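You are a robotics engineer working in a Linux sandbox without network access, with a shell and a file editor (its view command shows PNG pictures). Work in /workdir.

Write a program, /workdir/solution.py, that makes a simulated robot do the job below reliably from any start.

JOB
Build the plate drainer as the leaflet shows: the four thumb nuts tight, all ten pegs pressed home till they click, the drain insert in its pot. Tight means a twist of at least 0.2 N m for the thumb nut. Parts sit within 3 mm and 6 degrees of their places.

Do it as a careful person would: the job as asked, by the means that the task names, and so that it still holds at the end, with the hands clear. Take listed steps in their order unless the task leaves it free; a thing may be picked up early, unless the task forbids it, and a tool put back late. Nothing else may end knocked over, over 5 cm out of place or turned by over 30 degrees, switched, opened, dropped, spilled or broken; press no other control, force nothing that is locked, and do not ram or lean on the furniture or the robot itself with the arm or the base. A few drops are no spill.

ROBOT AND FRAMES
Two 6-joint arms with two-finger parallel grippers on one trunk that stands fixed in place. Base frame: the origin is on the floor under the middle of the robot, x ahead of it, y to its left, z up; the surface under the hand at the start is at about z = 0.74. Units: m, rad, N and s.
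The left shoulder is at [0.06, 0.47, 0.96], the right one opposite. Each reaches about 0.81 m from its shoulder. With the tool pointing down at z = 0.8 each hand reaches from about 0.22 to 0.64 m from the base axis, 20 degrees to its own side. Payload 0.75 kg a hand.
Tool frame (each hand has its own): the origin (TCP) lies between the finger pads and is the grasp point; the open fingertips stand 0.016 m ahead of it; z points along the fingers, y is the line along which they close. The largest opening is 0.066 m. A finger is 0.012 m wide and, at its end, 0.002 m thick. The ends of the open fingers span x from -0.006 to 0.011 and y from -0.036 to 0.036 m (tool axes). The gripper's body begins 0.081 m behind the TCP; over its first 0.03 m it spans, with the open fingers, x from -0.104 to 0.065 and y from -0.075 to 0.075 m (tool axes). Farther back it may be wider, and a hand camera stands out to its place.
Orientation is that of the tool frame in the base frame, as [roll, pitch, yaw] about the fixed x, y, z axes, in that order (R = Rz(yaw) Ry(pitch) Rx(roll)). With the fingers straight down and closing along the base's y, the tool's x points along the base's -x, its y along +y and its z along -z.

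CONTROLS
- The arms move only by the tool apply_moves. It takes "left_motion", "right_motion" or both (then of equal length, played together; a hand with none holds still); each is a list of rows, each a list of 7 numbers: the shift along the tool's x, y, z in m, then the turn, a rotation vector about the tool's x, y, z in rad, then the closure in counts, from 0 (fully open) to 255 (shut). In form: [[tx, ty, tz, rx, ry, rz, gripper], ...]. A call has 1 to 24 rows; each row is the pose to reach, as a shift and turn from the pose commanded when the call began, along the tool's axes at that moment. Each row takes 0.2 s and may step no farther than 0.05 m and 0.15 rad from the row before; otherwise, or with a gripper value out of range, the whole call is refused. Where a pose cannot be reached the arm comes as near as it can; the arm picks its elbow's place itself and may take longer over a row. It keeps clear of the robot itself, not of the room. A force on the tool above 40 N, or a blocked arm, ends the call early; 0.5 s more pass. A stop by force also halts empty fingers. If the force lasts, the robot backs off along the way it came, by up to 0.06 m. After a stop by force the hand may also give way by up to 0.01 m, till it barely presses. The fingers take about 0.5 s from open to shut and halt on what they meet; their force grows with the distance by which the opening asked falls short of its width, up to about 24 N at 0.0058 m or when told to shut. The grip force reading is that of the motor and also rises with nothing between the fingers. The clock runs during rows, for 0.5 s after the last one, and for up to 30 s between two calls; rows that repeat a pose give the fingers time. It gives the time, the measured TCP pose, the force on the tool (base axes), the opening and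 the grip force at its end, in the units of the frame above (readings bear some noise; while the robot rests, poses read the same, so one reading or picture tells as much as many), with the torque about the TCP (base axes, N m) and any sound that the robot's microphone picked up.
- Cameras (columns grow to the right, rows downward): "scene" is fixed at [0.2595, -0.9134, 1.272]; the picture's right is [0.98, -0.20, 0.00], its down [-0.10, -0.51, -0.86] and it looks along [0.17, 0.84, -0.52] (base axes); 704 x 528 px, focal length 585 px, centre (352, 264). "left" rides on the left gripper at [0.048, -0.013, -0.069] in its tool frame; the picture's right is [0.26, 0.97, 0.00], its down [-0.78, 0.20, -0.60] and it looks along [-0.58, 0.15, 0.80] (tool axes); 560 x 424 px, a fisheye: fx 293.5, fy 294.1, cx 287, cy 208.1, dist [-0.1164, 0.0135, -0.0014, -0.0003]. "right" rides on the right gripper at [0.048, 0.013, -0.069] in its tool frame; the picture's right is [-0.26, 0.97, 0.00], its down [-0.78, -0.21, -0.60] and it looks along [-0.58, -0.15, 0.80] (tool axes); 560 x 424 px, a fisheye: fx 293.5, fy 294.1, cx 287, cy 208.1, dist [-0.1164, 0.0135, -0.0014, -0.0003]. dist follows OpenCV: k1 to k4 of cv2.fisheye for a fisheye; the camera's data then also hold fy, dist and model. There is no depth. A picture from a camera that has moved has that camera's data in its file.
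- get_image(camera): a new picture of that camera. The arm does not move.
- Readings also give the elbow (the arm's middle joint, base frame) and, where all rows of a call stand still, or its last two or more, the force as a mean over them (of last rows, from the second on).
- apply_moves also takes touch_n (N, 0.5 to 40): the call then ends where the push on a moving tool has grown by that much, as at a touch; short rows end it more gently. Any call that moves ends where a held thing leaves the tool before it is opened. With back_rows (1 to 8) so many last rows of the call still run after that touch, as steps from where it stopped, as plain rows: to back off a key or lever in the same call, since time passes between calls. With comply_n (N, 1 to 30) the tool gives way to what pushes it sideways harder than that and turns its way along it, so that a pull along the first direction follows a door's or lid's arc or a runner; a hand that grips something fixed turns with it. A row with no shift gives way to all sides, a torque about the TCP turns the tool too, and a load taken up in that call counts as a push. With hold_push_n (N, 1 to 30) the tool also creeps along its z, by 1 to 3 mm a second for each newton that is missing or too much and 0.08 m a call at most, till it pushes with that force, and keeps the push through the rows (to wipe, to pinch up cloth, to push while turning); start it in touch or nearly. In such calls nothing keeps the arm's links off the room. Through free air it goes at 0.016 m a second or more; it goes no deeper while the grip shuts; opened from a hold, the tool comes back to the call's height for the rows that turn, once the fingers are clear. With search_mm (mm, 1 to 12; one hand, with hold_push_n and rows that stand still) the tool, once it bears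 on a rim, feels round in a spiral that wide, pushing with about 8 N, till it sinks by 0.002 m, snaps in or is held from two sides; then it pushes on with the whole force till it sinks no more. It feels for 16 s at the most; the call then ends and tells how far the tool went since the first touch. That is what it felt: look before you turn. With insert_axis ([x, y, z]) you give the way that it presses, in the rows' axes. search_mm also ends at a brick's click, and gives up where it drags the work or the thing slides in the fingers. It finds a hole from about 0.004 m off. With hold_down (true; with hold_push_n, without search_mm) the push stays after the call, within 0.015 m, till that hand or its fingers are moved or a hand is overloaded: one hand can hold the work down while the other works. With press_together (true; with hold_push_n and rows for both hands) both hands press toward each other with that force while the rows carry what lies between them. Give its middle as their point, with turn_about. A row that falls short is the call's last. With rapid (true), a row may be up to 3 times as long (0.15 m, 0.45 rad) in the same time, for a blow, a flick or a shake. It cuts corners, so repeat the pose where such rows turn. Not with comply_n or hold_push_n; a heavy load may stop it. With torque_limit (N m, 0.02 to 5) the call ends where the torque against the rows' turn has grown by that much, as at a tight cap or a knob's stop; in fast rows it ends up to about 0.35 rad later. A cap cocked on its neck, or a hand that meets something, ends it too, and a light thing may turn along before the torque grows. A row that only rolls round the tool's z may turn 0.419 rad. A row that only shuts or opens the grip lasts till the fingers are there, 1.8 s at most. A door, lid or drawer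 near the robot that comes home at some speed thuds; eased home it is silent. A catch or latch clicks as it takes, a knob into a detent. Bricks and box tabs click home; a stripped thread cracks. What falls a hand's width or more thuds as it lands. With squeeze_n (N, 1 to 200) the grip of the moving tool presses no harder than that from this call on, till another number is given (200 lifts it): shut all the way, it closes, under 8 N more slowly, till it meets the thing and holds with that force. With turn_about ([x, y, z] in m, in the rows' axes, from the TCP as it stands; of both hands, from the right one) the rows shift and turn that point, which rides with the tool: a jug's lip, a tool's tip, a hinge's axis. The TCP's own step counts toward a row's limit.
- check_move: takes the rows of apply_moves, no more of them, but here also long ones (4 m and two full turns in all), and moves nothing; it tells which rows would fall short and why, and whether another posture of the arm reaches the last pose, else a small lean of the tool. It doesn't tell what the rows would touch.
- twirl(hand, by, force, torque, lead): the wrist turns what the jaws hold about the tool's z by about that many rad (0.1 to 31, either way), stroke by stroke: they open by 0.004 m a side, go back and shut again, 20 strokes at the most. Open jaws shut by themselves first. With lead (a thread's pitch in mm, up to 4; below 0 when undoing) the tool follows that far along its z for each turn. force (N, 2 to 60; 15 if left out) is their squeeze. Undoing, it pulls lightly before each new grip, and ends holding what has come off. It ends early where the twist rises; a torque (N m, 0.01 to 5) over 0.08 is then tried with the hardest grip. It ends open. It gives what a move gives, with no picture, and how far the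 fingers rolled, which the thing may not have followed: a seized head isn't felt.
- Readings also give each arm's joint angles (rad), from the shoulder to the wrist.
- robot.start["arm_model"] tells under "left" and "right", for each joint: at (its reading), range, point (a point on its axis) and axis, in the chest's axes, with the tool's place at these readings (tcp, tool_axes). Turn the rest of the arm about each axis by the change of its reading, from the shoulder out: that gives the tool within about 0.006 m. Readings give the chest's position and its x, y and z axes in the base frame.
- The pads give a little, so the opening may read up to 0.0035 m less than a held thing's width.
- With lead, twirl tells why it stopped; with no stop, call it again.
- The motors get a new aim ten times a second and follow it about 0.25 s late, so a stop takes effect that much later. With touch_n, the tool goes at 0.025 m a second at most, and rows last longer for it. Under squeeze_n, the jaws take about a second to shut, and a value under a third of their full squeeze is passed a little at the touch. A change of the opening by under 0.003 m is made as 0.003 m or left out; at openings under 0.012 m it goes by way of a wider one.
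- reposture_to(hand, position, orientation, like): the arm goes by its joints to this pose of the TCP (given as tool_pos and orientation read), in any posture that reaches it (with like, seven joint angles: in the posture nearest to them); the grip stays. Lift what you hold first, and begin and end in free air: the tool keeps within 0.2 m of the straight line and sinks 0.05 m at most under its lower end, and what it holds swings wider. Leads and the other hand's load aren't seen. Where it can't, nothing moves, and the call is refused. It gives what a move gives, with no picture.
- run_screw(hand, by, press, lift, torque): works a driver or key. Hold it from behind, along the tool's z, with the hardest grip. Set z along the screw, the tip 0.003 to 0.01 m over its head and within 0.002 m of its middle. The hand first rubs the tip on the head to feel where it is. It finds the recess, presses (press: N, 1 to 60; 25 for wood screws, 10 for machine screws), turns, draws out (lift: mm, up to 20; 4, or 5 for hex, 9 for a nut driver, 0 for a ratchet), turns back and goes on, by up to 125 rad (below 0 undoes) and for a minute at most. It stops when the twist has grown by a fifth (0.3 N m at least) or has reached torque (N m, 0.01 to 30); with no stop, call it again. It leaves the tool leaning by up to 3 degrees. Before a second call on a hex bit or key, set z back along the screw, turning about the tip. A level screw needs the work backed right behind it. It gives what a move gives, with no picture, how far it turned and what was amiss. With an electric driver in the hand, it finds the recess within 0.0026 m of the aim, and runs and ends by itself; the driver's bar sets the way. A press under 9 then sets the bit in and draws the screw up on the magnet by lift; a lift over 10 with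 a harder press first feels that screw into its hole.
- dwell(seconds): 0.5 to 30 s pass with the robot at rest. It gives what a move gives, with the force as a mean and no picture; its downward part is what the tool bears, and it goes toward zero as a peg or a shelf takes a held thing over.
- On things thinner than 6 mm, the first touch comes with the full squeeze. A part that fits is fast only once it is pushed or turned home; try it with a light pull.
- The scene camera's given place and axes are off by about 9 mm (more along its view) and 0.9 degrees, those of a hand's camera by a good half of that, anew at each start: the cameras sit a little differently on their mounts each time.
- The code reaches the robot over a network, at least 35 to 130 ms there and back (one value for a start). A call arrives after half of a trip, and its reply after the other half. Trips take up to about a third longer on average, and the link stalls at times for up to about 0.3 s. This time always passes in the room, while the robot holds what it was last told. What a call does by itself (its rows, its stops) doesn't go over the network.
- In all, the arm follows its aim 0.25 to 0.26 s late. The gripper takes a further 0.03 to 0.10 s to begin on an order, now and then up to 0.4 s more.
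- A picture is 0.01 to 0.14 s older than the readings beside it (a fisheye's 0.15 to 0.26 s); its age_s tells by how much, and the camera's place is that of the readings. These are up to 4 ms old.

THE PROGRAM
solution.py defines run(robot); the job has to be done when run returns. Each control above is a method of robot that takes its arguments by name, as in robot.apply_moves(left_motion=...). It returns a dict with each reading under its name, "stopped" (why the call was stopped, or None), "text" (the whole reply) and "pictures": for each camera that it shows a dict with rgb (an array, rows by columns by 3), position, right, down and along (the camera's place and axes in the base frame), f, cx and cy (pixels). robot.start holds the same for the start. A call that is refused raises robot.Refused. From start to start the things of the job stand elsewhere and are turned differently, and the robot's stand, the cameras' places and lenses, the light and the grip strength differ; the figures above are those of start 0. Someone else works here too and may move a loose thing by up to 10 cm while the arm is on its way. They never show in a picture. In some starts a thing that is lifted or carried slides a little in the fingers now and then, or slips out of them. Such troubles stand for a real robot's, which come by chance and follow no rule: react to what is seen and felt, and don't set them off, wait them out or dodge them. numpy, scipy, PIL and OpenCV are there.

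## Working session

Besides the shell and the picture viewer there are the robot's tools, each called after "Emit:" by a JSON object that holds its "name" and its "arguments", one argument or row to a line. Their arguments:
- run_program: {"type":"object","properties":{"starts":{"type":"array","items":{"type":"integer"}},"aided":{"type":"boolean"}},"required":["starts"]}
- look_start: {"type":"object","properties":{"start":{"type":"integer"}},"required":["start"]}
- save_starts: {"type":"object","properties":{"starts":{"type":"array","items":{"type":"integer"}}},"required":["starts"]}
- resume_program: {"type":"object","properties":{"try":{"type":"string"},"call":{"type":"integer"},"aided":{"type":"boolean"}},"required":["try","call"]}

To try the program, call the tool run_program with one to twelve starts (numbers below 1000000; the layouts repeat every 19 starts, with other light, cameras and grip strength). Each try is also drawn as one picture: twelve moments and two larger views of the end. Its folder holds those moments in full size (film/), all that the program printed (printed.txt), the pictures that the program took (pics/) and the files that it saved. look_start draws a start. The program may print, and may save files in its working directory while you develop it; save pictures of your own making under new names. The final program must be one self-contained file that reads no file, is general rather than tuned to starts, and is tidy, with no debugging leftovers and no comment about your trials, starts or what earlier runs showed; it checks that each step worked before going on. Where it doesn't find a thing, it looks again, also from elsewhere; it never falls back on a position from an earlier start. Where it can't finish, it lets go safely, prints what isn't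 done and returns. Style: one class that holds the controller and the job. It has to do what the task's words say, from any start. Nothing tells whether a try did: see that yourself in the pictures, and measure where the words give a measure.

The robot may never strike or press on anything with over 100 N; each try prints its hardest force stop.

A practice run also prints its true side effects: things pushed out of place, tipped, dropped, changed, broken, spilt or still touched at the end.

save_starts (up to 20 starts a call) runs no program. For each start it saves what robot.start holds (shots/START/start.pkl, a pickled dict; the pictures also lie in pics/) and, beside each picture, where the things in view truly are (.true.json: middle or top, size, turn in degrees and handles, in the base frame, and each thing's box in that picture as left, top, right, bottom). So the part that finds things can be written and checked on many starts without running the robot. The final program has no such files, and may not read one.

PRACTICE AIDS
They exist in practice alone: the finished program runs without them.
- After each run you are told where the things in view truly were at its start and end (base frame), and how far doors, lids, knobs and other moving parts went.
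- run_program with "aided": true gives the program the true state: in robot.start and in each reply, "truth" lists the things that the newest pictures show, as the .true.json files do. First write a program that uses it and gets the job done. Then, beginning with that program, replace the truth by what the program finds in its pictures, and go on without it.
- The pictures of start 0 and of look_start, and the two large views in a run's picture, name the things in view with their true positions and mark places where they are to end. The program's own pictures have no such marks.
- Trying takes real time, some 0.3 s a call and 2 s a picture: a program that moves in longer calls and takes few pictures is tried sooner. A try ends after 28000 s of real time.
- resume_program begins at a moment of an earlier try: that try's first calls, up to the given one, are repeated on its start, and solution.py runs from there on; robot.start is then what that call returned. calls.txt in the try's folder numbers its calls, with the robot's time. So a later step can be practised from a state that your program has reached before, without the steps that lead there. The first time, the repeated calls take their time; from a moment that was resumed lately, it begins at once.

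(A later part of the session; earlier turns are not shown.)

Emit:
{"name": "run_program", "arguments": {
  "starts": [19,20,21,22,23,24,25,26,27,28],
  "aided": true
}}

```text
start 19: the program ran to its end; ended at 35 s after 47 calls; force stops 0; side effects: none; picture: runs/018_start19/film.png
truly, at the start (base frame, m): drainer base middle [0.523, -0.039, 0.764], turned -96.0 degrees; short bearer middle [0.327, -0.031, 0.748], turned 66.0 degrees; peg rail middle [0.477, 0.285, 0.759], turned -2.0 degrees; short bearer middle [0.554, 0.216, 0.758], turned -2.0 degrees; peg rail middle [0.52, 0.363, 0.759], turned 11.0 degrees; cutlery pot middle [0.312, -0.386, 0.786], turned 99.0 degrees; drain insert middle [0.354, -0.294, 0.8], turned 57.0 degrees; thumb nut middle [0.447, -0.513, 0.747], turned -42.0 degrees; thumb nut middle [0.337, -0.21, 0.747], turned -84.0 degrees; thumb nut middle [0.608, -0.245, 0.751], turned -2.0 degrees; thumb nut middle [0.396, -0.486, 0.747], turned 95.0 degrees; plate peg middle [0.425, -0.279, 0.792], turned -90.0 degrees; plate peg middle [0.425, -0.317, 0.792], turned -90.0 degrees; plate peg middle [0.425, -0.355, 0.792], turned -90.0 degrees; plate peg middle [0.425, -0.393, 0.792], turned -90.0 degrees; plate peg middle [0.425, -0.431, 0.792], turned -90.0 degrees
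truly, at the end (base frame, m): drainer base middle [0.523, -0.039, 0.764], turned -96.0 degrees; short bearer middle [0.327, -0.031, 0.748], turned 66.0 degrees; peg rail middle [0.477, 0.285, 0.759], turned -2.0 degrees; short bearer middle [0.554, 0.216, 0.758], turned -2.0 degrees; peg rail middle [0.52, 0.363, 0.759], turned 11.0 degrees; cutlery pot middle [0.312, -0.386, 0.786], turned 99.0 degrees; drain insert middle [0.354, -0.294, 0.8], turned 57.0 degrees; thumb nut middle [0.447, -0.513, 0.747], turned -42.0 degrees; thumb nut middle [0.337, -0.21, 0.747], turned -84.0 degrees; thumb nut middle [0.608, -0.245, 0.751], turned -2.0 degrees; thumb nut middle [0.396, -0.486, 0.747], turned 95.0 degrees; plate peg middle [0.425, -0.279, 0.792], turned -90.0 degrees; plate peg middle [0.425, -0.317, 0.792], turned -90.0 degrees; plate peg middle [0.425, -0.355, 0.792], turned -90.0 degrees; plate peg middle [0.425, -0.393, 0.792], turned -90.0 degrees; plate peg middle [0.425, -0.431, 0.792], turned -90.0 degrees

start 20: the program ran to its end; ended at 33 s after 47 calls; force stops 0; side effects: none; picture: runs/018_start20/film.png
truly, at the start (base frame, m): drainer base middle [0.474, -0.011, 0.764], turned -91.0 degrees; short bearer middle [0.297, 0.088, 0.748], turned -96.0 degrees; peg rail middle [0.431, 0.315, 0.759], turned -4.0 degrees; short bearer middle [0.349, 0.238, 0.758], turned -23.0 degrees; peg rail middle [0.468, 0.458, 0.756], turned 133.0 degrees; cutlery pot middle [0.335, -0.159, 0.78], turned 166.0 degrees; drain insert middle [0.314, -0.439, 0.79], turned -164.0 degrees; thumb nut middle [0.273, -0.342, 0.752], turned 93.0 degrees; thumb nut middle [0.596, -0.11, 0.747], turned 17.0 degrees; thumb nut middle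 [0.513, -0.222, 0.757], turned 5.0 degrees; thumb nut middle [0.515, -0.357, 0.757], turned -89.0 degrees; plate peg middle [0.375, -0.229, 0.792], turned -90.0 degrees; plate peg middle [0.375, -0.267, 0.792], turned -90.0 degrees; plate peg middle [0.375, -0.305, 0.792], turned -90.0 degrees; plate peg middle [0.375, -0.343, 0.792], turned -90.0 degrees; plate peg middle [0.375, -0.381, 0.792], turned -90.0 degrees
truly, at the end (base frame, m): drainer base middle [0.474, -0.011, 0.764], turned -91.0 degrees; short bearer middle [0.297, 0.088, 0.748], turned -96.0 degrees; peg rail middle [0.431, 0.315, 0.759], turned -4.0 degrees; short bearer middle [0.349, 0.238, 0.758], turned -23.0 degrees; peg rail middle [0.468, 0.458, 0.756], turned 133.0 degrees; cutlery pot middle [0.335, -0.159, 0.78], turned 166.0 degrees; drain insert middle [0.314, -0.439, 0.79], turned -164.0 degrees; thumb nut middle [0.273, -0.342, 0.752], turned 93.0 degrees; thumb nut middle [0.596, -0.11, 0.747], turned 17.0 degrees; thumb nut middle [0.513, -0.222, 0.757], turned 5.0 degrees; thumb nut middle [0.515, -0.357, 0.757], turned -89.0 degrees; plate peg middle [0.375, -0.229, 0.792], turned -90.0 degrees; plate peg middle [0.375, -0.267, 0.792], turned -90.0 degrees; plate peg middle [0.375, -0.305, 0.792], turned -90.0 degrees; plate peg middle [0.375, -0.343, 0.792], turned -90.0 degrees; plate peg middle [0.375, -0.381, 0.792], turned -90.0 degrees

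start 21: the program ran to its end; ended at 34 s after 47 calls; force stops 0; side effects: none; picture: runs/018_start21/film.png
truly, at the start (base frame, m): drainer base middle [0.527, -0.05, 0.764], turned -93.0 degrees; short bearer middle [0.358, 0.129, 0.755], turned 150.0 degrees; peg rail middle [0.47, 0.27, 0.759], turned 8.0 degrees; short bearer middle [0.637, 0.239, 0.757], turned -164.0 degrees; peg rail middle [0.493, 0.359, 0.759], turned -167.0 degrees; cutlery pot middle [0.457, -0.53, 0.78], turned 58.0 degrees; drain insert middle [0.363, -0.256, 0.8], turned 128.0 degrees; thumb nut middle [0.339, -0.087, 0.747], turned -23.0 degrees; thumb nut middle [0.596, -0.422, 0.757], turned -105.0 degrees; thumb nut middle [0.318, -0.494, 0.747], turned -117.0 degrees; thumb nut middle [0.639, -0.401, 0.757], turned 11.0 degrees; plate peg middle [0.425, -0.279, 0.792], turned -90.0 degrees; plate peg middle [0.425, -0.317, 0.792], turned -90.0 degrees; plate peg middle [0.425, -0.355, 0.792], turned -90.0 degrees; plate peg middle [0.425, -0.393, 0.792], turned -90.0 degrees; plate peg middle [0.425, -0.431, 0.792], turned -90.0 degrees
truly, at the end (base frame, m): drainer base middle [0.527, -0.05, 0.764], turned -93.0 degrees; short bearer middle [0.358, 0.129, 0.755], turned 150.0 degrees; peg rail middle [0.47, 0.27, 0.759], turned 8.0 degrees; short bearer middle [0.637, 0.239, 0.757], turned -164.0 degrees; peg rail middle [0.493, 0.359, 0.759], turned -167.0 degrees; cutlery pot middle [0.457, -0.53, 0.78], turned 58.0 degrees; drain insert middle [0.363, -0.256, 0.8], turned 128.0 degrees; thumb nut middle [0.339, -0.087, 0.747], turned -23.0 degrees; thumb nut middle [0.596, -0.422, 0.757], turned -105.0 degrees; thumb nut middle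 [0.318, -0.494, 0.747], turned -117.0 degrees; thumb nut middle [0.639, -0.401, 0.757], turned 11.0 degrees; plate peg middle [0.425, -0.279, 0.792], turned -90.0 degrees; plate peg middle [0.425, -0.317, 0.792], turned -90.0 degrees; plate peg middle [0.425, -0.355, 0.792], turned -90.0 degrees; plate peg middle [0.425, -0.393, 0.792], turned -90.0 degrees; plate peg middle [0.425, -0.431, 0.792], turned -90.0 degrees

start 22: the program ran to its end; ended at 34 s after 47 calls; force stops 0; side effects: none; picture: runs/018_start22/film.png
truly, at the start (base frame, m): drainer base middle [0.496, 0.075, 0.764], turned -86.0 degrees; short bearer middle [0.282, 0.232, 0.748], turned 97.0 degrees; peg rail middle [0.447, 0.379, 0.759], turned 1.0 degrees; short bearer middle [0.509, 0.335, 0.758], turned 179.0 degrees; peg rail middle [0.48, 0.536, 0.755], turned 128.0 degrees; cutlery pot middle [0.573, -0.225, 0.79], turned 17.0 degrees; drain insert middle [0.355, -0.408, 0.79], turned 48.0 degrees; thumb nut middle [0.28, -0.016, 0.747], turned 151.0 degrees; thumb nut middle [0.303, 0.08, 0.747], turned 163.0 degrees; thumb nut middle [0.331, -0.076, 0.747], turned 105.0 degrees; thumb nut middle [0.58, -0.291, 0.757], turned -61.0 degrees; plate peg middle [0.375, -0.179, 0.792], turned -90.0 degrees; plate peg middle [0.375, -0.217, 0.792], turned -90.0 degrees; plate peg middle [0.375, -0.255, 0.792], turned -90.0 degrees; plate peg middle [0.375, -0.293, 0.792], turned -90.0 degrees; plate peg middle [0.375, -0.331, 0.792], turned -90.0 degrees
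truly, at the end (base frame, m): drainer base middle [0.496, 0.075, 0.764], turned -86.0 degrees; short bearer middle [0.282, 0.232, 0.748], turned 97.0 degrees; peg rail middle [0.447, 0.379, 0.759], turned 1.0 degrees; short bearer middle [0.509, 0.335, 0.758], turned 179.0 degrees; peg rail middle [0.48, 0.536, 0.755], turned 128.0 degrees; cutlery pot middle [0.573, -0.225, 0.79], turned 17.0 degrees; drain insert middle [0.355, -0.408, 0.79], turned 48.0 degrees; thumb nut middle [0.28, -0.016, 0.747], turned 151.0 degrees; thumb nut middle [0.303, 0.08, 0.747], turned 163.0 degrees; thumb nut middle [0.331, -0.076, 0.747], turned 105.0 degrees; thumb nut middle [0.58, -0.291, 0.757], turned -61.0 degrees; plate peg middle [0.375, -0.179, 0.792], turned -90.0 degrees; plate peg middle [0.375, -0.217, 0.792], turned -90.0 degrees; plate peg middle [0.375, -0.255, 0.792], turned -90.0 degrees; plate peg middle [0.375, -0.293, 0.792], turned -90.0 degrees; plate peg middle [0.375, -0.331, 0.792], turned -90.0 degrees

start 23: the program ran to its end; ended at 36 s after 47 calls; force stops 0; side effects: none; picture: runs/018_start23/film.png
truly, at the start (base frame, m): drainer base middle [0.542, -0.002, 0.764], turned -93.0 degrees; short bearer middle [0.338, -0.014, 0.748], turned -106.0 degrees; peg rail middle [0.458, 0.318, 0.759], turned 3.0 degrees; short bearer middle [0.358, 0.16, 0.748], turned 178.0 degrees; peg rail middle [0.414, 0.402, 0.759], turned -3.0 degrees; cutlery pot middle [0.514, -0.465, 0.78], turned 90.0 degrees; drain insert middle [0.371, -0.431, 0.79], turned -54.0 degrees; thumb nut middle [0.575, -0.212, 0.757], turned 22.0 degrees; thumb nut middle [0.299, -0.442, 0.747], turned -141.0 degrees; thumb nut middle [0.408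, -0.181, 0.747], turned -178.0 degrees; thumb nut middle [0.365, -0.177, 0.747], turned 164.0 degrees; plate peg middle [0.425, -0.229, 0.792], turned -90.0 degrees; plate peg middle [0.425, -0.267, 0.792], turned -90.0 degrees; plate peg middle [0.425, -0.305, 0.792], turned -90.0 degrees; plate peg middle [0.425, -0.343, 0.792], turned -90.0 degrees; plate peg middle [0.425, -0.381, 0.792], turned -90.0 degrees
truly, at the end (base frame, m): drainer base middle [0.542, -0.002, 0.764], turned -93.0 degrees; short bearer middle [0.338, -0.014, 0.748], turned -106.0 degrees; peg rail middle [0.458, 0.318, 0.759], turned 3.0 degrees; short bearer middle [0.358, 0.16, 0.748], turned 178.0 degrees; peg rail middle [0.414, 0.402, 0.759], turned -3.0 degrees; cutlery pot middle [0.514, -0.465, 0.78], turned 90.0 degrees; drain insert middle [0.371, -0.431, 0.79], turned -54.0 degrees; thumb nut middle [0.575, -0.212, 0.757], turned 22.0 degrees; thumb nut middle [0.299, -0.442, 0.747], turned -141.0 degrees; thumb nut middle [0.408, -0.181, 0.747], turned -178.0 degrees; thumb nut middle [0.365, -0.177, 0.747], turned 164.0 degrees; plate peg middle [0.425, -0.229, 0.792], turned -90.0 degrees; plate peg middle [0.425, -0.267, 0.792], turned -90.0 degrees; plate peg middle [0.425, -0.305, 0.792], turned -90.0 degrees; plate peg middle [0.425, -0.343, 0.792], turned -90.0 degrees; plate peg middle [0.425, -0.381, 0.792], turned -90.0 degrees

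start 24: the program ran to its end; ended at 37 s after 47 calls; force stops 0; side effects: none; picture: runs/018_start24/film.png
truly, at the start (base frame, m): drainer base middle [0.52, -0.065, 0.764], turned -93.0 degrees; short bearer middle [0.318, 0.121, 0.755], turned -83.0 degrees; peg rail middle [0.461, 0.254, 0.759], turned 3.0 degrees; short bearer middle [0.637, 0.257, 0.753], turned 95.0 degrees; peg rail middle [0.472, 0.403, 0.756], turned -67.0 degrees; cutlery pot middle [0.67, -0.36, 0.785], turned -62.0 degrees; drain insert middle [0.496, -0.504, 0.79], turned 54.0 degrees; thumb nut middle [0.38, -0.245, 0.75], turned -155.0 degrees; thumb nut middle [0.511, -0.437, 0.757], turned -144.0 degrees; thumb nut middle [0.646, -0.18, 0.747], turned -169.0 degrees; thumb nut middle [0.399, -0.466, 0.75], turned 70.0 degrees; plate peg middle [0.425, -0.279, 0.792], turned -90.0 degrees; plate peg middle [0.425, -0.317, 0.792], turned -90.0 degrees; plate peg middle [0.425, -0.355, 0.792], turned -90.0 degrees; plate peg middle [0.425, -0.393, 0.792], turned -90.0 degrees; plate peg middle [0.425, -0.431, 0.792], turned -90.0 degrees
truly, at the end (base frame, m): drainer base middle [0.52, -0.065, 0.764], turned -93.0 degrees; short bearer middle [0.318, 0.121, 0.755], turned -83.0 degrees; peg rail middle [0.461, 0.254, 0.759], turned 3.0 degrees; short bearer middle [0.637, 0.257, 0.753], turned 95.0 degrees; peg rail middle [0.472, 0.403, 0.756], turned -67.0 degrees; cutlery pot middle [0.67, -0.36, 0.785], turned -62.0 degrees; drain insert middle [0.496, -0.504, 0.79], turned 54.0 degrees; thumb nut middle [0.38, -0.245, 0.75], turned -155.0 degrees; thumb nut middle [0.511, -0.437, 0.757], turned -144.0 degrees; thumb nut middle [0.646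, -0.18, 0.747], turned -169.0 degrees; thumb nut middle [0.399, -0.466, 0.75], turned 70.0 degrees; plate peg middle [0.425, -0.279, 0.792], turned -90.0 degrees; plate peg middle [0.425, -0.317, 0.792], turned -90.0 degrees; plate peg middle [0.425, -0.355, 0.792], turned -90.0 degrees; plate peg middle [0.425, -0.393, 0.792], turned -90.0 degrees; plate peg middle [0.425, -0.431, 0.792], turned -90.0 degrees

start 25: the program ran to its end; ended at 34 s after 47 calls; force stops 0; side effects: none; picture: runs/018_start25/film.png
truly, at the start (base frame, m): drainer base middle [0.522, -0.017, 0.764], turned -88.0 degrees; short bearer middle [0.344, 0.207, 0.758], turned -90.0 degrees; peg rail middle [0.485, 0.305, 0.759], turned 0.0 degrees; short bearer middle [0.656, 0.253, 0.756], turned 13.0 degrees; peg rail middle [0.544, 0.441, 0.749], turned -6.0 degrees; cutlery pot middle [0.661, -0.342, 0.786], turned 23.0 degrees; drain insert middle [0.423, -0.465, 0.79], turned 161.0 degrees; thumb nut middle [0.311, -0.39, 0.747], turned 129.0 degrees; thumb nut middle [0.31, -0.218, 0.747], turned 68.0 degrees; thumb nut middle [0.303, -0.121, 0.747], turned -123.0 degrees; thumb nut middle [0.339, -0.282, 0.757], turned -21.0 degrees; plate peg middle [0.425, -0.229, 0.792], turned -90.0 degrees; plate peg middle [0.425, -0.267, 0.792], turned -90.0 degrees; plate peg middle [0.425, -0.305, 0.792], turned -90.0 degrees; plate peg middle [0.425, -0.343, 0.792], turned -90.0 degrees; plate peg middle [0.425, -0.381, 0.792], turned -90.0 degrees
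truly, at the end (base frame, m): drainer base middle [0.522, -0.017, 0.764], turned -88.0 degrees; short bearer middle [0.344, 0.207, 0.758], turned -90.0 degrees; peg rail middle [0.485, 0.305, 0.759], turned 0.0 degrees; short bearer middle [0.656, 0.253, 0.756], turned 13.0 degrees; peg rail middle [0.544, 0.441, 0.749], turned -6.0 degrees; cutlery pot middle [0.661, -0.342, 0.786], turned 23.0 degrees; drain insert middle [0.423, -0.465, 0.79], turned 161.0 degrees; thumb nut middle [0.311, -0.39, 0.747], turned 129.0 degrees; thumb nut middle [0.31, -0.218, 0.747], turned 68.0 degrees; thumb nut middle [0.303, -0.121, 0.747], turned -123.0 degrees; thumb nut middle [0.339, -0.282, 0.757], turned -21.0 degrees; plate peg middle [0.425, -0.229, 0.792], turned -90.0 degrees; plate peg middle [0.425, -0.267, 0.792], turned -90.0 degrees; plate peg middle [0.425, -0.305, 0.792], turned -90.0 degrees; plate peg middle [0.425, -0.343, 0.792], turned -90.0 degrees; plate peg middle [0.425, -0.381, 0.792], turned -90.0 degrees

start 26: the program ran to its end; ended at 34 s after 47 calls; force stops 0; side effects: none; picture: runs/018_start26/film.png
truly, at the start (base frame, m): drainer base middle [0.534, -0.034, 0.764], turned -91.0 degrees; short bearer middle [0.339, 0.007, 0.748], turned 137.0 degrees; peg rail middle [0.485, 0.282, 0.759], turned -11.0 degrees; short bearer middle [0.551, 0.204, 0.758], turned -11.0 degrees; peg rail middle [0.549, 0.414, 0.756], turned 113.0 degrees; cutlery pot middle [0.354, -0.526, 0.78], turned 93.0 degrees; drain insert middle [0.452, -0.506, 0.79], turned 30.0 degrees; thumb nut middle [0.304, -0.284, 0.747], turned 81.0 degrees; thumb nut middle [0.293, -0.365, 0.747], turned 138.0 degrees; thumb nut middle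 [0.649, -0.321, 0.751], turned 2.0 degrees; thumb nut middle [0.593, -0.243, 0.749], turned -9.0 degrees; plate peg middle [0.425, -0.279, 0.792], turned -90.0 degrees; plate peg middle [0.425, -0.317, 0.792], turned -90.0 degrees; plate peg middle [0.425, -0.355, 0.792], turned -90.0 degrees; plate peg middle [0.425, -0.393, 0.792], turned -90.0 degrees; plate peg middle [0.425, -0.431, 0.792], turned -90.0 degrees
truly, at the end (base frame, m): drainer base middle [0.534, -0.034, 0.764], turned -91.0 degrees; short bearer middle [0.339, 0.007, 0.748], turned 137.0 degrees; peg rail middle [0.485, 0.282, 0.759], turned -11.0 degrees; short bearer middle [0.551, 0.204, 0.758], turned -11.0 degrees; peg rail middle [0.549, 0.414, 0.756], turned 113.0 degrees; cutlery pot middle [0.354, -0.526, 0.78], turned 93.0 degrees; drain insert middle [0.452, -0.506, 0.79], turned 30.0 degrees; thumb nut middle [0.304, -0.284, 0.747], turned 81.0 degrees; thumb nut middle [0.293, -0.365, 0.747], turned 138.0 degrees; thumb nut middle [0.649, -0.321, 0.751], turned 2.0 degrees; thumb nut middle [0.593, -0.243, 0.749], turned -9.0 degrees; plate peg middle [0.425, -0.279, 0.792], turned -90.0 degrees; plate peg middle [0.425, -0.317, 0.792], turned -90.0 degrees; plate peg middle [0.425, -0.355, 0.792], turned -90.0 degrees; plate peg middle [0.425, -0.393, 0.792], turned -90.0 degrees; plate peg middle [0.425, -0.431, 0.792], turned -90.0 degrees

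start 27: the program ran to its end; ended at 36 s after 47 calls; force stops 0; side effects: none; picture: runs/018_start27/film.png
truly, at the start (base frame, m): drainer base middle [0.536, -0.049, 0.764], turned -92.0 degrees; short bearer middle [0.343, 0.047, 0.748], turned 133.0 degrees; peg rail middle [0.494, 0.246, 0.759], turned -1.0 degrees; short bearer middle [0.61, 0.296, 0.758], turned 6.0 degrees; peg rail middle [0.478, 0.376, 0.749], turned 178.0 degrees; cutlery pot middle [0.458, -0.523, 0.78], turned -108.0 degrees; drain insert middle [0.725, -0.394, 0.756], turned 103.0 degrees; thumb nut middle [0.394, -0.195, 0.747], turned 81.0 degrees; thumb nut middle [0.527, -0.49, 0.747], turned -99.0 degrees; thumb nut middle [0.557, -0.404, 0.757], turned -159.0 degrees; thumb nut middle [0.605, -0.247, 0.752], turned -102.0 degrees; plate peg middle [0.425, -0.279, 0.792], turned -90.0 degrees; plate peg middle [0.425, -0.317, 0.792], turned -90.0 degrees; plate peg middle [0.425, -0.355, 0.792], turned -90.0 degrees; plate peg middle [0.425, -0.393, 0.792], turned -90.0 degrees; plate peg middle [0.425, -0.431, 0.792], turned -90.0 degrees
truly, at the end (base frame, m): drainer base middle [0.536, -0.049, 0.764], turned -92.0 degrees; short bearer middle [0.343, 0.047, 0.748], turned 133.0 degrees; peg rail middle [0.494, 0.246, 0.759], turned -1.0 degrees; short bearer middle [0.61, 0.296, 0.758], turned 6.0 degrees; peg rail middle [0.478, 0.376, 0.749], turned 178.0 degrees; cutlery pot middle [0.458, -0.523, 0.78], turned -108.0 degrees; drain insert middle [0.725, -0.394, 0.756], turned 103.0 degrees; thumb nut middle [0.394, -0.195, 0.747], turned 81.0 degrees; thumb nut middle [0.527, -0.49, 0.747], turned -99.0 degrees; thumb nut middle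 [0.557, -0.404, 0.757], turned -159.0 degrees; thumb nut middle [0.605, -0.247, 0.752], turned -102.0 degrees; plate peg middle [0.425, -0.279, 0.792], turned -90.0 degrees; plate peg middle [0.425, -0.317, 0.792], turned -90.0 degrees; plate peg middle [0.425, -0.355, 0.792], turned -90.0 degrees; plate peg middle [0.425, -0.393, 0.792], turned -90.0 degrees; plate peg middle [0.425, -0.431, 0.792], turned -90.0 degrees

start 28: the program ran to its end; ended at 34 s after 47 calls; force stops 0; side effects: none; picture: runs/018_start28/film.png
truly, at the start (base frame, m): drainer base middle [0.512, 0.01, 0.764], turned -81.0 degrees; short bearer middle [0.367, 0.271, 0.758], turned -178.0 degrees; peg rail middle [0.472, 0.318, 0.759], turned 3.0 degrees; short bearer middle [0.555, 0.257, 0.758], turned 3.0 degrees; peg rail middle [0.532, 0.442, 0.756], turned -17.0 degrees; cutlery pot middle [0.514, -0.458, 0.78], turned -9.0 degrees; drain insert middle [0.36, -0.179, 0.79], turned 0.0 degrees; thumb nut middle [0.609, -0.229, 0.757], turned -137.0 degrees; thumb nut middle [0.333, -0.423, 0.747], turned 37.0 degrees; thumb nut middle [0.349, -0.473, 0.747], turned -146.0 degrees; thumb nut middle [0.305, -0.356, 0.747], turned 10.0 degrees; plate peg middle [0.425, -0.229, 0.792], turned -90.0 degrees; plate peg middle [0.425, -0.267, 0.792], turned -90.0 degrees; plate peg middle [0.425, -0.305, 0.792], turned -90.0 degrees; plate peg middle [0.425, -0.343, 0.792], turned -90.0 degrees; plate peg middle [0.425, -0.381, 0.792], turned -90.0 degrees
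truly, at the end (base frame, m): drainer base middle [0.512, 0.01, 0.764], turned -81.0 degrees; short bearer middle [0.367, 0.271, 0.758], turned -178.0 degrees; peg rail middle [0.472, 0.318, 0.759], turned 3.0 degrees; short bearer middle [0.555, 0.257, 0.758], turned 3.0 degrees; peg rail middle [0.532, 0.442, 0.756], turned -17.0 degrees; cutlery pot middle [0.514, -0.458, 0.78], turned -9.0 degrees; drain insert middle [0.36, -0.179, 0.79], turned 0.0 degrees; thumb nut middle [0.609, -0.229, 0.757], turned -137.0 degrees; thumb nut middle [0.333, -0.423, 0.747], turned 37.0 degrees; thumb nut middle [0.349, -0.473, 0.747], turned -146.0 degrees; thumb nut middle [0.305, -0.356, 0.747], turned 10.0 degrees; plate peg middle [0.425, -0.229, 0.792], turned -90.0 degrees; plate peg middle [0.425, -0.267, 0.792], turned -90.0 degrees; plate peg middle [0.425, -0.305, 0.792], turned -90.0 degrees; plate peg middle [0.425, -0.343, 0.792], turned -90.0 degrees; plate peg middle [0.425, -0.381, 0.792], turned -90.0 degrees
```

Emit:
{"name": "run_program", "arguments": {
  "starts": [29,30,31,33,34,35,36,37],
  "aided": true
}}

```text
start 29: the program ran to its end; ended at 35 s after 47 calls; force stops 0; side effects: none; picture: runs/019_start29/film.png
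truly, at the start (base frame, m): drainer base middle [0.52, 0.0, 0.764], turned -90.0 degrees; short bearer middle [0.329, 0.115, 0.748], turned -124.0 degrees; peg rail middle [0.476, 0.315, 0.759], turned 8.0 degrees; short bearer middle [0.651, 0.288, 0.756], turned 7.0 degrees; peg rail middle [0.549, 0.409, 0.759], turned -174.0 degrees; cutlery pot middle [0.415, -0.443, 0.78], turned 87.0 degrees; drain insert middle [0.67, -0.306, 0.794], turned 107.0 degrees; thumb nut middle [0.558, -0.195, 0.749], turned 85.0 degrees; thumb nut middle [0.538, -0.288, 0.757], turned -21.0 degrees; thumb nut middle [0.306, -0.317, 0.747], turned 23.0 degrees; thumb nut middle [0.354, -0.443, 0.747], turned 104.0 degrees; plate peg middle [0.425, -0.229, 0.792], turned -90.0 degrees; plate peg middle [0.425, -0.267, 0.792], turned -90.0 degrees; plate peg middle [0.425, -0.305, 0.792], turned -90.0 degrees; plate peg middle [0.425, -0.343, 0.792], turned -90.0 degrees; plate peg middle [0.425, -0.381, 0.792], turned -90.0 degrees
truly, at the end (base frame, m): drainer base middle [0.52, 0.0, 0.764], turned -90.0 degrees; short bearer middle [0.329, 0.115, 0.748], turned -124.0 degrees; peg rail middle [0.476, 0.315, 0.759], turned 8.0 degrees; short bearer middle [0.651, 0.288, 0.756], turned 7.0 degrees; peg rail middle [0.549, 0.409, 0.759], turned -174.0 degrees; cutlery pot middle [0.415, -0.443, 0.78], turned 87.0 degrees; drain insert middle [0.67, -0.306, 0.794], turned 107.0 degrees; thumb nut middle [0.558, -0.195, 0.749], turned 85.0 degrees; thumb nut middle [0.538, -0.288, 0.757], turned -21.0 degrees; thumb nut middle [0.306, -0.317, 0.747], turned 23.0 degrees; thumb nut middle [0.354, -0.443, 0.747], turned 104.0 degrees; plate peg middle [0.425, -0.229, 0.792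], turned -90.0 degrees; plate peg middle [0.425, -0.267, 0.792], turned -90.0 degrees; plate peg middle [0.425, -0.305, 0.792], turned -90.0 degrees; plate peg middle [0.425, -0.343, 0.792], turned -90.0 degrees; plate peg middle [0.425, -0.381, 0.792], turned -90.0 degrees

start 30: the program ran to its end; ended at 35 s after 47 calls; force stops 0; side effects: none; picture: runs/019_start30/film.png
truly, at the start (base frame, m): drainer base middle [0.57, 0.0, 0.764], turned -90.0 degrees; short bearer middle [0.413, 0.117, 0.748], turned -95.0 degrees; peg rail middle [0.513, 0.327, 0.759], turned 6.0 degrees; short bearer middle [0.599, 0.27, 0.758], turned 6.0 degrees; peg rail middle [0.442, 0.446, 0.755], turned -10.0 degrees; cutlery pot middle [0.393, -0.135, 0.78], turned -143.0 degrees; drain insert middle [0.442, -0.453, 0.79], turned 24.0 degrees; thumb nut middle [0.355, -0.216, 0.747], turned 58.0 degrees; thumb nut middle [0.642, -0.23, 0.757], turned 43.0 degrees; thumb nut middle [0.346, -0.024, 0.747], turned -70.0 degrees; thumb nut middle [0.702, -0.33, 0.752], turned -80.0 degrees; plate peg middle [0.475, -0.229, 0.792], turned -90.0 degrees; plate peg middle [0.475, -0.267, 0.792], turned -90.0 degrees; plate peg middle [0.475, -0.305, 0.792], turned -90.0 degrees; plate peg middle [0.475, -0.343, 0.792], turned -90.0 degrees; plate peg middle [0.475, -0.381, 0.792], turned -90.0 degrees
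truly, at the end (base frame, m): drainer base middle [0.57, 0.0, 0.764], turned -90.0 degrees; short bearer middle [0.413, 0.117, 0.748], turned -95.0 degrees; peg rail middle [0.513, 0.327, 0.759], turned 6.0 degrees; short bearer middle [0.599, 0.27, 0.758], turned 6.0 degrees; peg rail middle [0.442, 0.446, 0.755], turned -10.0 degrees; cutlery pot middle [0.393, -0.135, 0.78], turned -143.0 degrees; drain insert middle [0.442, -0.453, 0.79], turned 24.0 degrees; thumb nut middle [0.355, -0.216, 0.747], turned 58.0 degrees; thumb nut middle [0.642, -0.23, 0.757], turned 43.0 degrees; thumb nut middle [0.346, -0.024, 0.747], turned -70.0 degrees; thumb nut middle [0.702, -0.33, 0.752], turned -80.0 degrees; plate peg middle [0.475, -0.229, 0.792], turned -90.0 degrees; plate peg middle [0.475, -0.267, 0.792], turned -90.0 degrees; plate peg middle [0.475, -0.305, 0.792], turned -90.0 degrees; plate peg middle [0.475, -0.343, 0.792], turned -90.0 degrees; plate peg middle [0.475, -0.381, 0.792], turned -90.0 degrees

start 31: the program ran to its end; ended at 35 s after 47 calls; force stops 0; side effects: none; picture: runs/019_start31/film.png
truly, at the start (base frame, m): drainer base middle [0.534, 0.044, 0.764], turned -97.0 degrees; short bearer middle [0.465, 0.293, 0.758], turned -157.0 degrees; peg rail middle [0.481, 0.384, 0.759], turned 2.0 degrees; short bearer middle [0.635, 0.36, 0.758], turned -81.0 degrees; peg rail middle [0.447, 0.542, 0.756], turned 112.0 degrees; cutlery pot middle [0.624, -0.214, 0.79], turned -84.0 degrees; drain insert middle [0.444, -0.406, 0.79], turned -164.0 degrees; thumb nut middle [0.323, -0.01, 0.747], turned -88.0 degrees; thumb nut middle [0.307, -0.233, 0.747], turned -132.0 degrees; thumb nut middle [0.394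, -0.086, 0.747], turned 141.0 degrees; thumb nut middle [0.305, -0.328, 0.747], turned -55.0 degrees; plate peg middle [0.425, -0.179, 0.792], turned -90.0 degrees; plate peg middle [0.425, -0.217, 0.792], turned -90.0 degrees; plate peg middle [0.425, -0.255, 0.792], turned -90.0 degrees; plate peg middle [0.425, -0.293, 0.792], turned -90.0 degrees; plate peg middle [0.425, -0.331, 0.792], turned -90.0 degrees
truly, at the end (base frame, m): drainer base middle [0.534, 0.044, 0.764], turned -97.0 degrees; short bearer middle [0.465, 0.293, 0.758], turned -157.0 degrees; peg rail middle [0.481, 0.384, 0.759], turned 2.0 degrees; short bearer middle [0.635, 0.36, 0.758], turned -81.0 degrees; peg rail middle [0.447, 0.542, 0.756], turned 112.0 degrees; cutlery pot middle [0.624, -0.214, 0.79], turned -84.0 degrees; drain insert middle [0.444, -0.406, 0.79], turned -164.0 degrees; thumb nut middle [0.323, -0.01, 0.747], turned -88.0 degrees; thumb nut middle [0.307, -0.233, 0.747], turned -132.0 degrees; thumb nut middle [0.394, -0.086, 0.747], turned 141.0 degrees; thumb nut middle [0.305, -0.328, 0.747], turned -55.0 degrees; plate peg middle [0.425, -0.179, 0.792], turned -90.0 degrees; plate peg middle [0.425, -0.217, 0.792], turned -90.0 degrees; plate peg middle [0.425, -0.255, 0.792], turned -90.0 degrees; plate peg middle [0.425, -0.293, 0.792], turned -90.0 degrees; plate peg middle [0.425, -0.331, 0.792], turned -90.0 degrees

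start 33: the program ran to its end; ended at 37 s after 47 calls; force stops 0; side effects: none; picture: runs/019_start33/film.png
truly, at the start (base frame, m): drainer base middle [0.582, 0.067, 0.764], turned -92.0 degrees; short bearer middle [0.419, 0.121, 0.748], turned -68.0 degrees; peg rail middle [0.552, 0.382, 0.759], turned -2.0 degrees; short bearer middle [0.629, 0.314, 0.758], turned -2.0 degrees; peg rail middle [0.604, 0.472, 0.759], turned 168.0 degrees; cutlery pot middle [0.59, -0.178, 0.79], turned -40.0 degrees; drain insert middle [0.673, -0.317, 0.8], turned -56.0 degrees; thumb nut middle [0.436, -0.122, 0.747], turned -23.0 degrees; thumb nut middle [0.684, -0.243, 0.757], turned 173.0 degrees; thumb nut middle [0.684, -0.138, 0.747], turned 169.0 degrees; thumb nut middle [0.359, -0.344, 0.747], turned -170.0 degrees; plate peg middle [0.475, -0.179, 0.792], turned -90.0 degrees; plate peg middle [0.475, -0.217, 0.792], turned -90.0 degrees; plate peg middle [0.475, -0.255, 0.792], turned -90.0 degrees; plate peg middle [0.475, -0.293, 0.792], turned -90.0 degrees; plate peg middle [0.475, -0.331, 0.792], turned -90.0 degrees
truly, at the end (base frame, m): drainer base middle [0.582, 0.067, 0.764], turned -92.0 degrees; short bearer middle [0.419, 0.121, 0.748], turned -68.0 degrees; peg rail middle [0.552, 0.382, 0.759], turned -2.0 degrees; short bearer middle [0.629, 0.314, 0.758], turned -2.0 degrees; peg rail middle [0.604, 0.472, 0.759], turned 168.0 degrees; cutlery pot middle [0.59, -0.178, 0.79], turned -40.0 degrees; drain insert middle [0.673, -0.317, 0.8], turned -56.0 degrees; thumb nut middle [0.436, -0.122, 0.747], turned -23.0 degrees; thumb nut middle [0.684, -0.243, 0.757], turned 173.0 degrees; thumb nut middle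 [0.684, -0.138, 0.747], turned 169.0 degrees; thumb nut middle [0.359, -0.344, 0.747], turned -170.0 degrees; plate peg middle [0.475, -0.179, 0.792], turned -90.0 degrees; plate peg middle [0.475, -0.217, 0.792], turned -90.0 degrees; plate peg middle [0.475, -0.255, 0.792], turned -90.0 degrees; plate peg middle [0.475, -0.293, 0.792], turned -90.0 degrees; plate peg middle [0.475, -0.331, 0.792], turned -90.0 degrees

start 34: the program ran to its end; ended at 34 s after 47 calls; force stops 0; side effects: none; picture: runs/019_start34/film.png
truly, at the start (base frame, m): drainer base middle [0.533, -0.045, 0.764], turned -104.0 degrees; short bearer middle [0.372, 0.201, 0.758], turned -25.0 degrees; peg rail middle [0.485, 0.263, 0.759], turned -2.0 degrees; short bearer middle [0.585, 0.201, 0.758], turned -165.0 degrees; peg rail middle [0.426, 0.369, 0.758], turned -161.0 degrees; cutlery pot middle [0.634, -0.406, 0.79], turned 116.0 degrees; drain insert middle [0.453, -0.487, 0.79], turned -5.0 degrees; thumb nut middle [0.305, -0.041, 0.747], turned 51.0 degrees; thumb nut middle [0.32, -0.434, 0.749], turned 150.0 degrees; thumb nut middle [0.325, -0.179, 0.747], turned 13.0 degrees; thumb nut middle [0.525, -0.292, 0.757], turned 2.0 degrees; plate peg middle [0.425, -0.279, 0.792], turned -90.0 degrees; plate peg middle [0.425, -0.317, 0.792], turned -90.0 degrees; plate peg middle [0.425, -0.355, 0.792], turned -90.0 degrees; plate peg middle [0.425, -0.393, 0.792], turned -90.0 degrees; plate peg middle [0.425, -0.431, 0.792], turned -90.0 degrees
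truly, at the end (base frame, m): drainer base middle [0.533, -0.045, 0.764], turned -104.0 degrees; short bearer middle [0.372, 0.201, 0.758], turned -25.0 degrees; peg rail middle [0.485, 0.263, 0.759], turned -2.0 degrees; short bearer middle [0.585, 0.201, 0.758], turned -165.0 degrees; peg rail middle [0.426, 0.369, 0.758], turned -161.0 degrees; cutlery pot middle [0.634, -0.406, 0.79], turned 116.0 degrees; drain insert middle [0.453, -0.487, 0.79], turned -5.0 degrees; thumb nut middle [0.305, -0.041, 0.747], turned 51.0 degrees; thumb nut middle [0.32, -0.434, 0.749], turned 150.0 degrees; thumb nut middle [0.325, -0.179, 0.747], turned 13.0 degrees; thumb nut middle [0.525, -0.292, 0.757], turned 2.0 degrees; plate peg middle [0.425, -0.279, 0.792], turned -90.0 degrees; plate peg middle [0.425, -0.317, 0.792], turned -90.0 degrees; plate peg middle [0.425, -0.355, 0.792], turned -90.0 degrees; plate peg middle [0.425, -0.393, 0.792], turned -90.0 degrees; plate peg middle [0.425, -0.431, 0.792], turned -90.0 degrees

start 35: the program ran to its end; ended at 38 s after 47 calls; force stops 0; side effects: none; picture: runs/019_start35/film.png
truly, at the start (base frame, m): drainer base middle [0.518, -0.048, 0.764], turned -87.0 degrees; short bearer middle [0.508, 0.413, 0.748], turned 25.0 degrees; peg rail middle [0.475, 0.271, 0.759], turned -5.0 degrees; short bearer middle [0.388, 0.066, 0.748], turned 97.0 degrees; peg rail middle [0.481, 0.336, 0.759], turned -5.0 degrees; cutlery pot middle [0.369, -0.225, 0.78], turned 18.0 degrees; drain insert middle [0.302, -0.448, 0.79], turned -56.0 degrees; thumb nut middle [0.327, -0.076, 0.747], turned -63.0 degrees; thumb nut middle [0.559, -0.336, 0.757], turned 142.0 degrees; thumb nut middle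 [0.6, -0.243, 0.752], turned 77.0 degrees; thumb nut middle [0.505, -0.473, 0.747], turned 121.0 degrees; plate peg middle [0.43, -0.28, 0.792], turned -91.0 degrees; plate peg middle [0.43, -0.318, 0.792], turned -91.0 degrees; plate peg middle [0.429, -0.356, 0.792], turned -91.0 degrees; plate peg middle [0.428, -0.394, 0.792], turned -91.0 degrees; plate peg middle [0.428, -0.432, 0.792], turned -91.0 degrees
truly, at the end (base frame, m): drainer base middle [0.518, -0.048, 0.764], turned -87.0 degrees; short bearer middle [0.508, 0.413, 0.748], turned 25.0 degrees; peg rail middle [0.475, 0.271, 0.759], turned -5.0 degrees; short bearer middle [0.388, 0.066, 0.748], turned 97.0 degrees; peg rail middle [0.481, 0.336, 0.759], turned -5.0 degrees; cutlery pot middle [0.369, -0.225, 0.78], turned 18.0 degrees; drain insert middle [0.302, -0.448, 0.79], turned -56.0 degrees; thumb nut middle [0.327, -0.076, 0.747], turned -63.0 degrees; thumb nut middle [0.559, -0.336, 0.757], turned 142.0 degrees; thumb nut middle [0.6, -0.243, 0.752], turned 77.0 degrees; thumb nut middle [0.505, -0.473, 0.747], turned 121.0 degrees; plate peg middle [0.43, -0.28, 0.792], turned -91.0 degrees; plate peg middle [0.43, -0.318, 0.792], turned -91.0 degrees; plate peg middle [0.429, -0.356, 0.792], turned -91.0 degrees; plate peg middle [0.428, -0.394, 0.792], turned -91.0 degrees; plate peg middle [0.428, -0.432, 0.792], turned -91.0 degrees

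start 36: the program ran to its end; ended at 34 s after 47 calls; force stops 0; side effects: none; picture: runs/019_start36/film.png
truly, at the start (base frame, m): drainer base middle [0.513, 0.051, 0.764], turned -88.0 degrees; short bearer middle [0.52, 0.397, 0.758], turned 3.0 degrees; peg rail middle [0.479, 0.354, 0.759], turned 3.0 degrees; short bearer middle [0.369, 0.129, 0.748], turned -110.0 degrees; peg rail middle [0.508, 0.494, 0.749], turned 0.0 degrees; cutlery pot middle [0.583, -0.179, 0.79], turned -73.0 degrees; drain insert middle [0.308, -0.366, 0.79], turned -120.0 degrees; thumb nut middle [0.305, -0.112, 0.747], turned 34.0 degrees; thumb nut middle [0.512, -0.402, 0.747], turned 93.0 degrees; thumb nut middle [0.637, -0.074, 0.747], turned -101.0 degrees; thumb nut middle [0.422, -0.427, 0.747], turned 178.0 degrees; plate peg middle [0.425, -0.179, 0.792], turned -90.0 degrees; plate peg middle [0.425, -0.217, 0.792], turned -90.0 degrees; plate peg middle [0.425, -0.255, 0.792], turned -90.0 degrees; plate peg middle [0.425, -0.293, 0.792], turned -90.0 degrees; plate peg middle [0.425, -0.331, 0.792], turned -90.0 degrees
truly, at the end (base frame, m): drainer base middle [0.513, 0.051, 0.764], turned -88.0 degrees; short bearer middle [0.52, 0.397, 0.758], turned 3.0 degrees; peg rail middle [0.479, 0.354, 0.759], turned 3.0 degrees; short bearer middle [0.369, 0.129, 0.748], turned -110.0 degrees; peg rail middle [0.508, 0.494, 0.749], turned 0.0 degrees; cutlery pot middle [0.583, -0.179, 0.79], turned -73.0 degrees; drain insert middle [0.308, -0.366, 0.79], turned -120.0 degrees; thumb nut middle [0.305, -0.112, 0.747], turned 34.0 degrees; thumb nut middle [0.512, -0.402, 0.747], turned 93.0 degrees; thumb nut middle [0.637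, -0.074, 0.747], turned -101.0 degrees; thumb nut middle [0.422, -0.427, 0.747], turned 178.0 degrees; plate peg middle [0.425, -0.179, 0.792], turned -90.0 degrees; plate peg middle [0.425, -0.217, 0.792], turned -90.0 degrees; plate peg middle [0.425, -0.255, 0.792], turned -90.0 degrees; plate peg middle [0.425, -0.293, 0.792], turned -90.0 degrees; plate peg middle [0.425, -0.331, 0.792], turned -90.0 degrees

start 37: the program ran to its end; ended at 34 s after 47 calls; force stops 0; side effects: none; picture: runs/019_start37/film.png
truly, at the start (base frame, m): drainer base middle [0.545, -0.038, 0.764], turned -88.0 degrees; short bearer middle [0.445, 0.391, 0.753], turned -14.0 degrees; peg rail middle [0.486, 0.265, 0.759], turned 4.0 degrees; short bearer middle [0.324, 0.128, 0.754], turned -100.0 degrees; peg rail middle [0.485, 0.313, 0.759], turned -178.0 degrees; cutlery pot middle [0.301, -0.32, 0.785], turned 0.0 degrees; drain insert middle [0.632, -0.336, 0.8], turned 75.0 degrees; thumb nut middle [0.317, -0.159, 0.747], turned -148.0 degrees; thumb nut middle [0.334, -0.213, 0.747], turned -128.0 degrees; thumb nut middle [0.335, -0.416, 0.757], turned -80.0 degrees; thumb nut middle [0.411, -0.49, 0.747], turned 127.0 degrees; plate peg middle [0.425, -0.279, 0.792], turned -90.0 degrees; plate peg middle [0.425, -0.317, 0.792], turned -90.0 degrees; plate peg middle [0.425, -0.355, 0.792], turned -90.0 degrees; plate peg middle [0.425, -0.393, 0.792], turned -90.0 degrees; plate peg middle [0.425, -0.431, 0.792], turned -90.0 degrees
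truly, at the end (base frame, m): drainer base middle [0.545, -0.038, 0.764], turned -88.0 degrees; short bearer middle [0.445, 0.391, 0.753], turned -14.0 degrees; peg rail middle [0.486, 0.265, 0.759], turned 4.0 degrees; short bearer middle [0.324, 0.128, 0.754], turned -100.0 degrees; peg rail middle [0.485, 0.313, 0.759], turned -178.0 degrees; cutlery pot middle [0.301, -0.32, 0.785], turned 0.0 degrees; drain insert middle [0.632, -0.336, 0.8], turned 75.0 degrees; thumb nut middle [0.317, -0.159, 0.747], turned -148.0 degrees; thumb nut middle [0.334, -0.213, 0.747], turned -128.0 degrees; thumb nut middle [0.335, -0.416, 0.757], turned -80.0 degrees; thumb nut middle [0.411, -0.49, 0.747], turned 127.0 degrees; plate peg middle [0.425, -0.279, 0.792], turned -90.0 degrees; plate peg middle [0.425, -0.317, 0.792], turned -90.0 degrees; plate peg middle [0.425, -0.355, 0.792], turned -90.0 degrees; plate peg middle [0.425, -0.393, 0.792], turned -90.0 degrees; plate peg middle [0.425, -0.431, 0.792], turned -90.0 degrees
```

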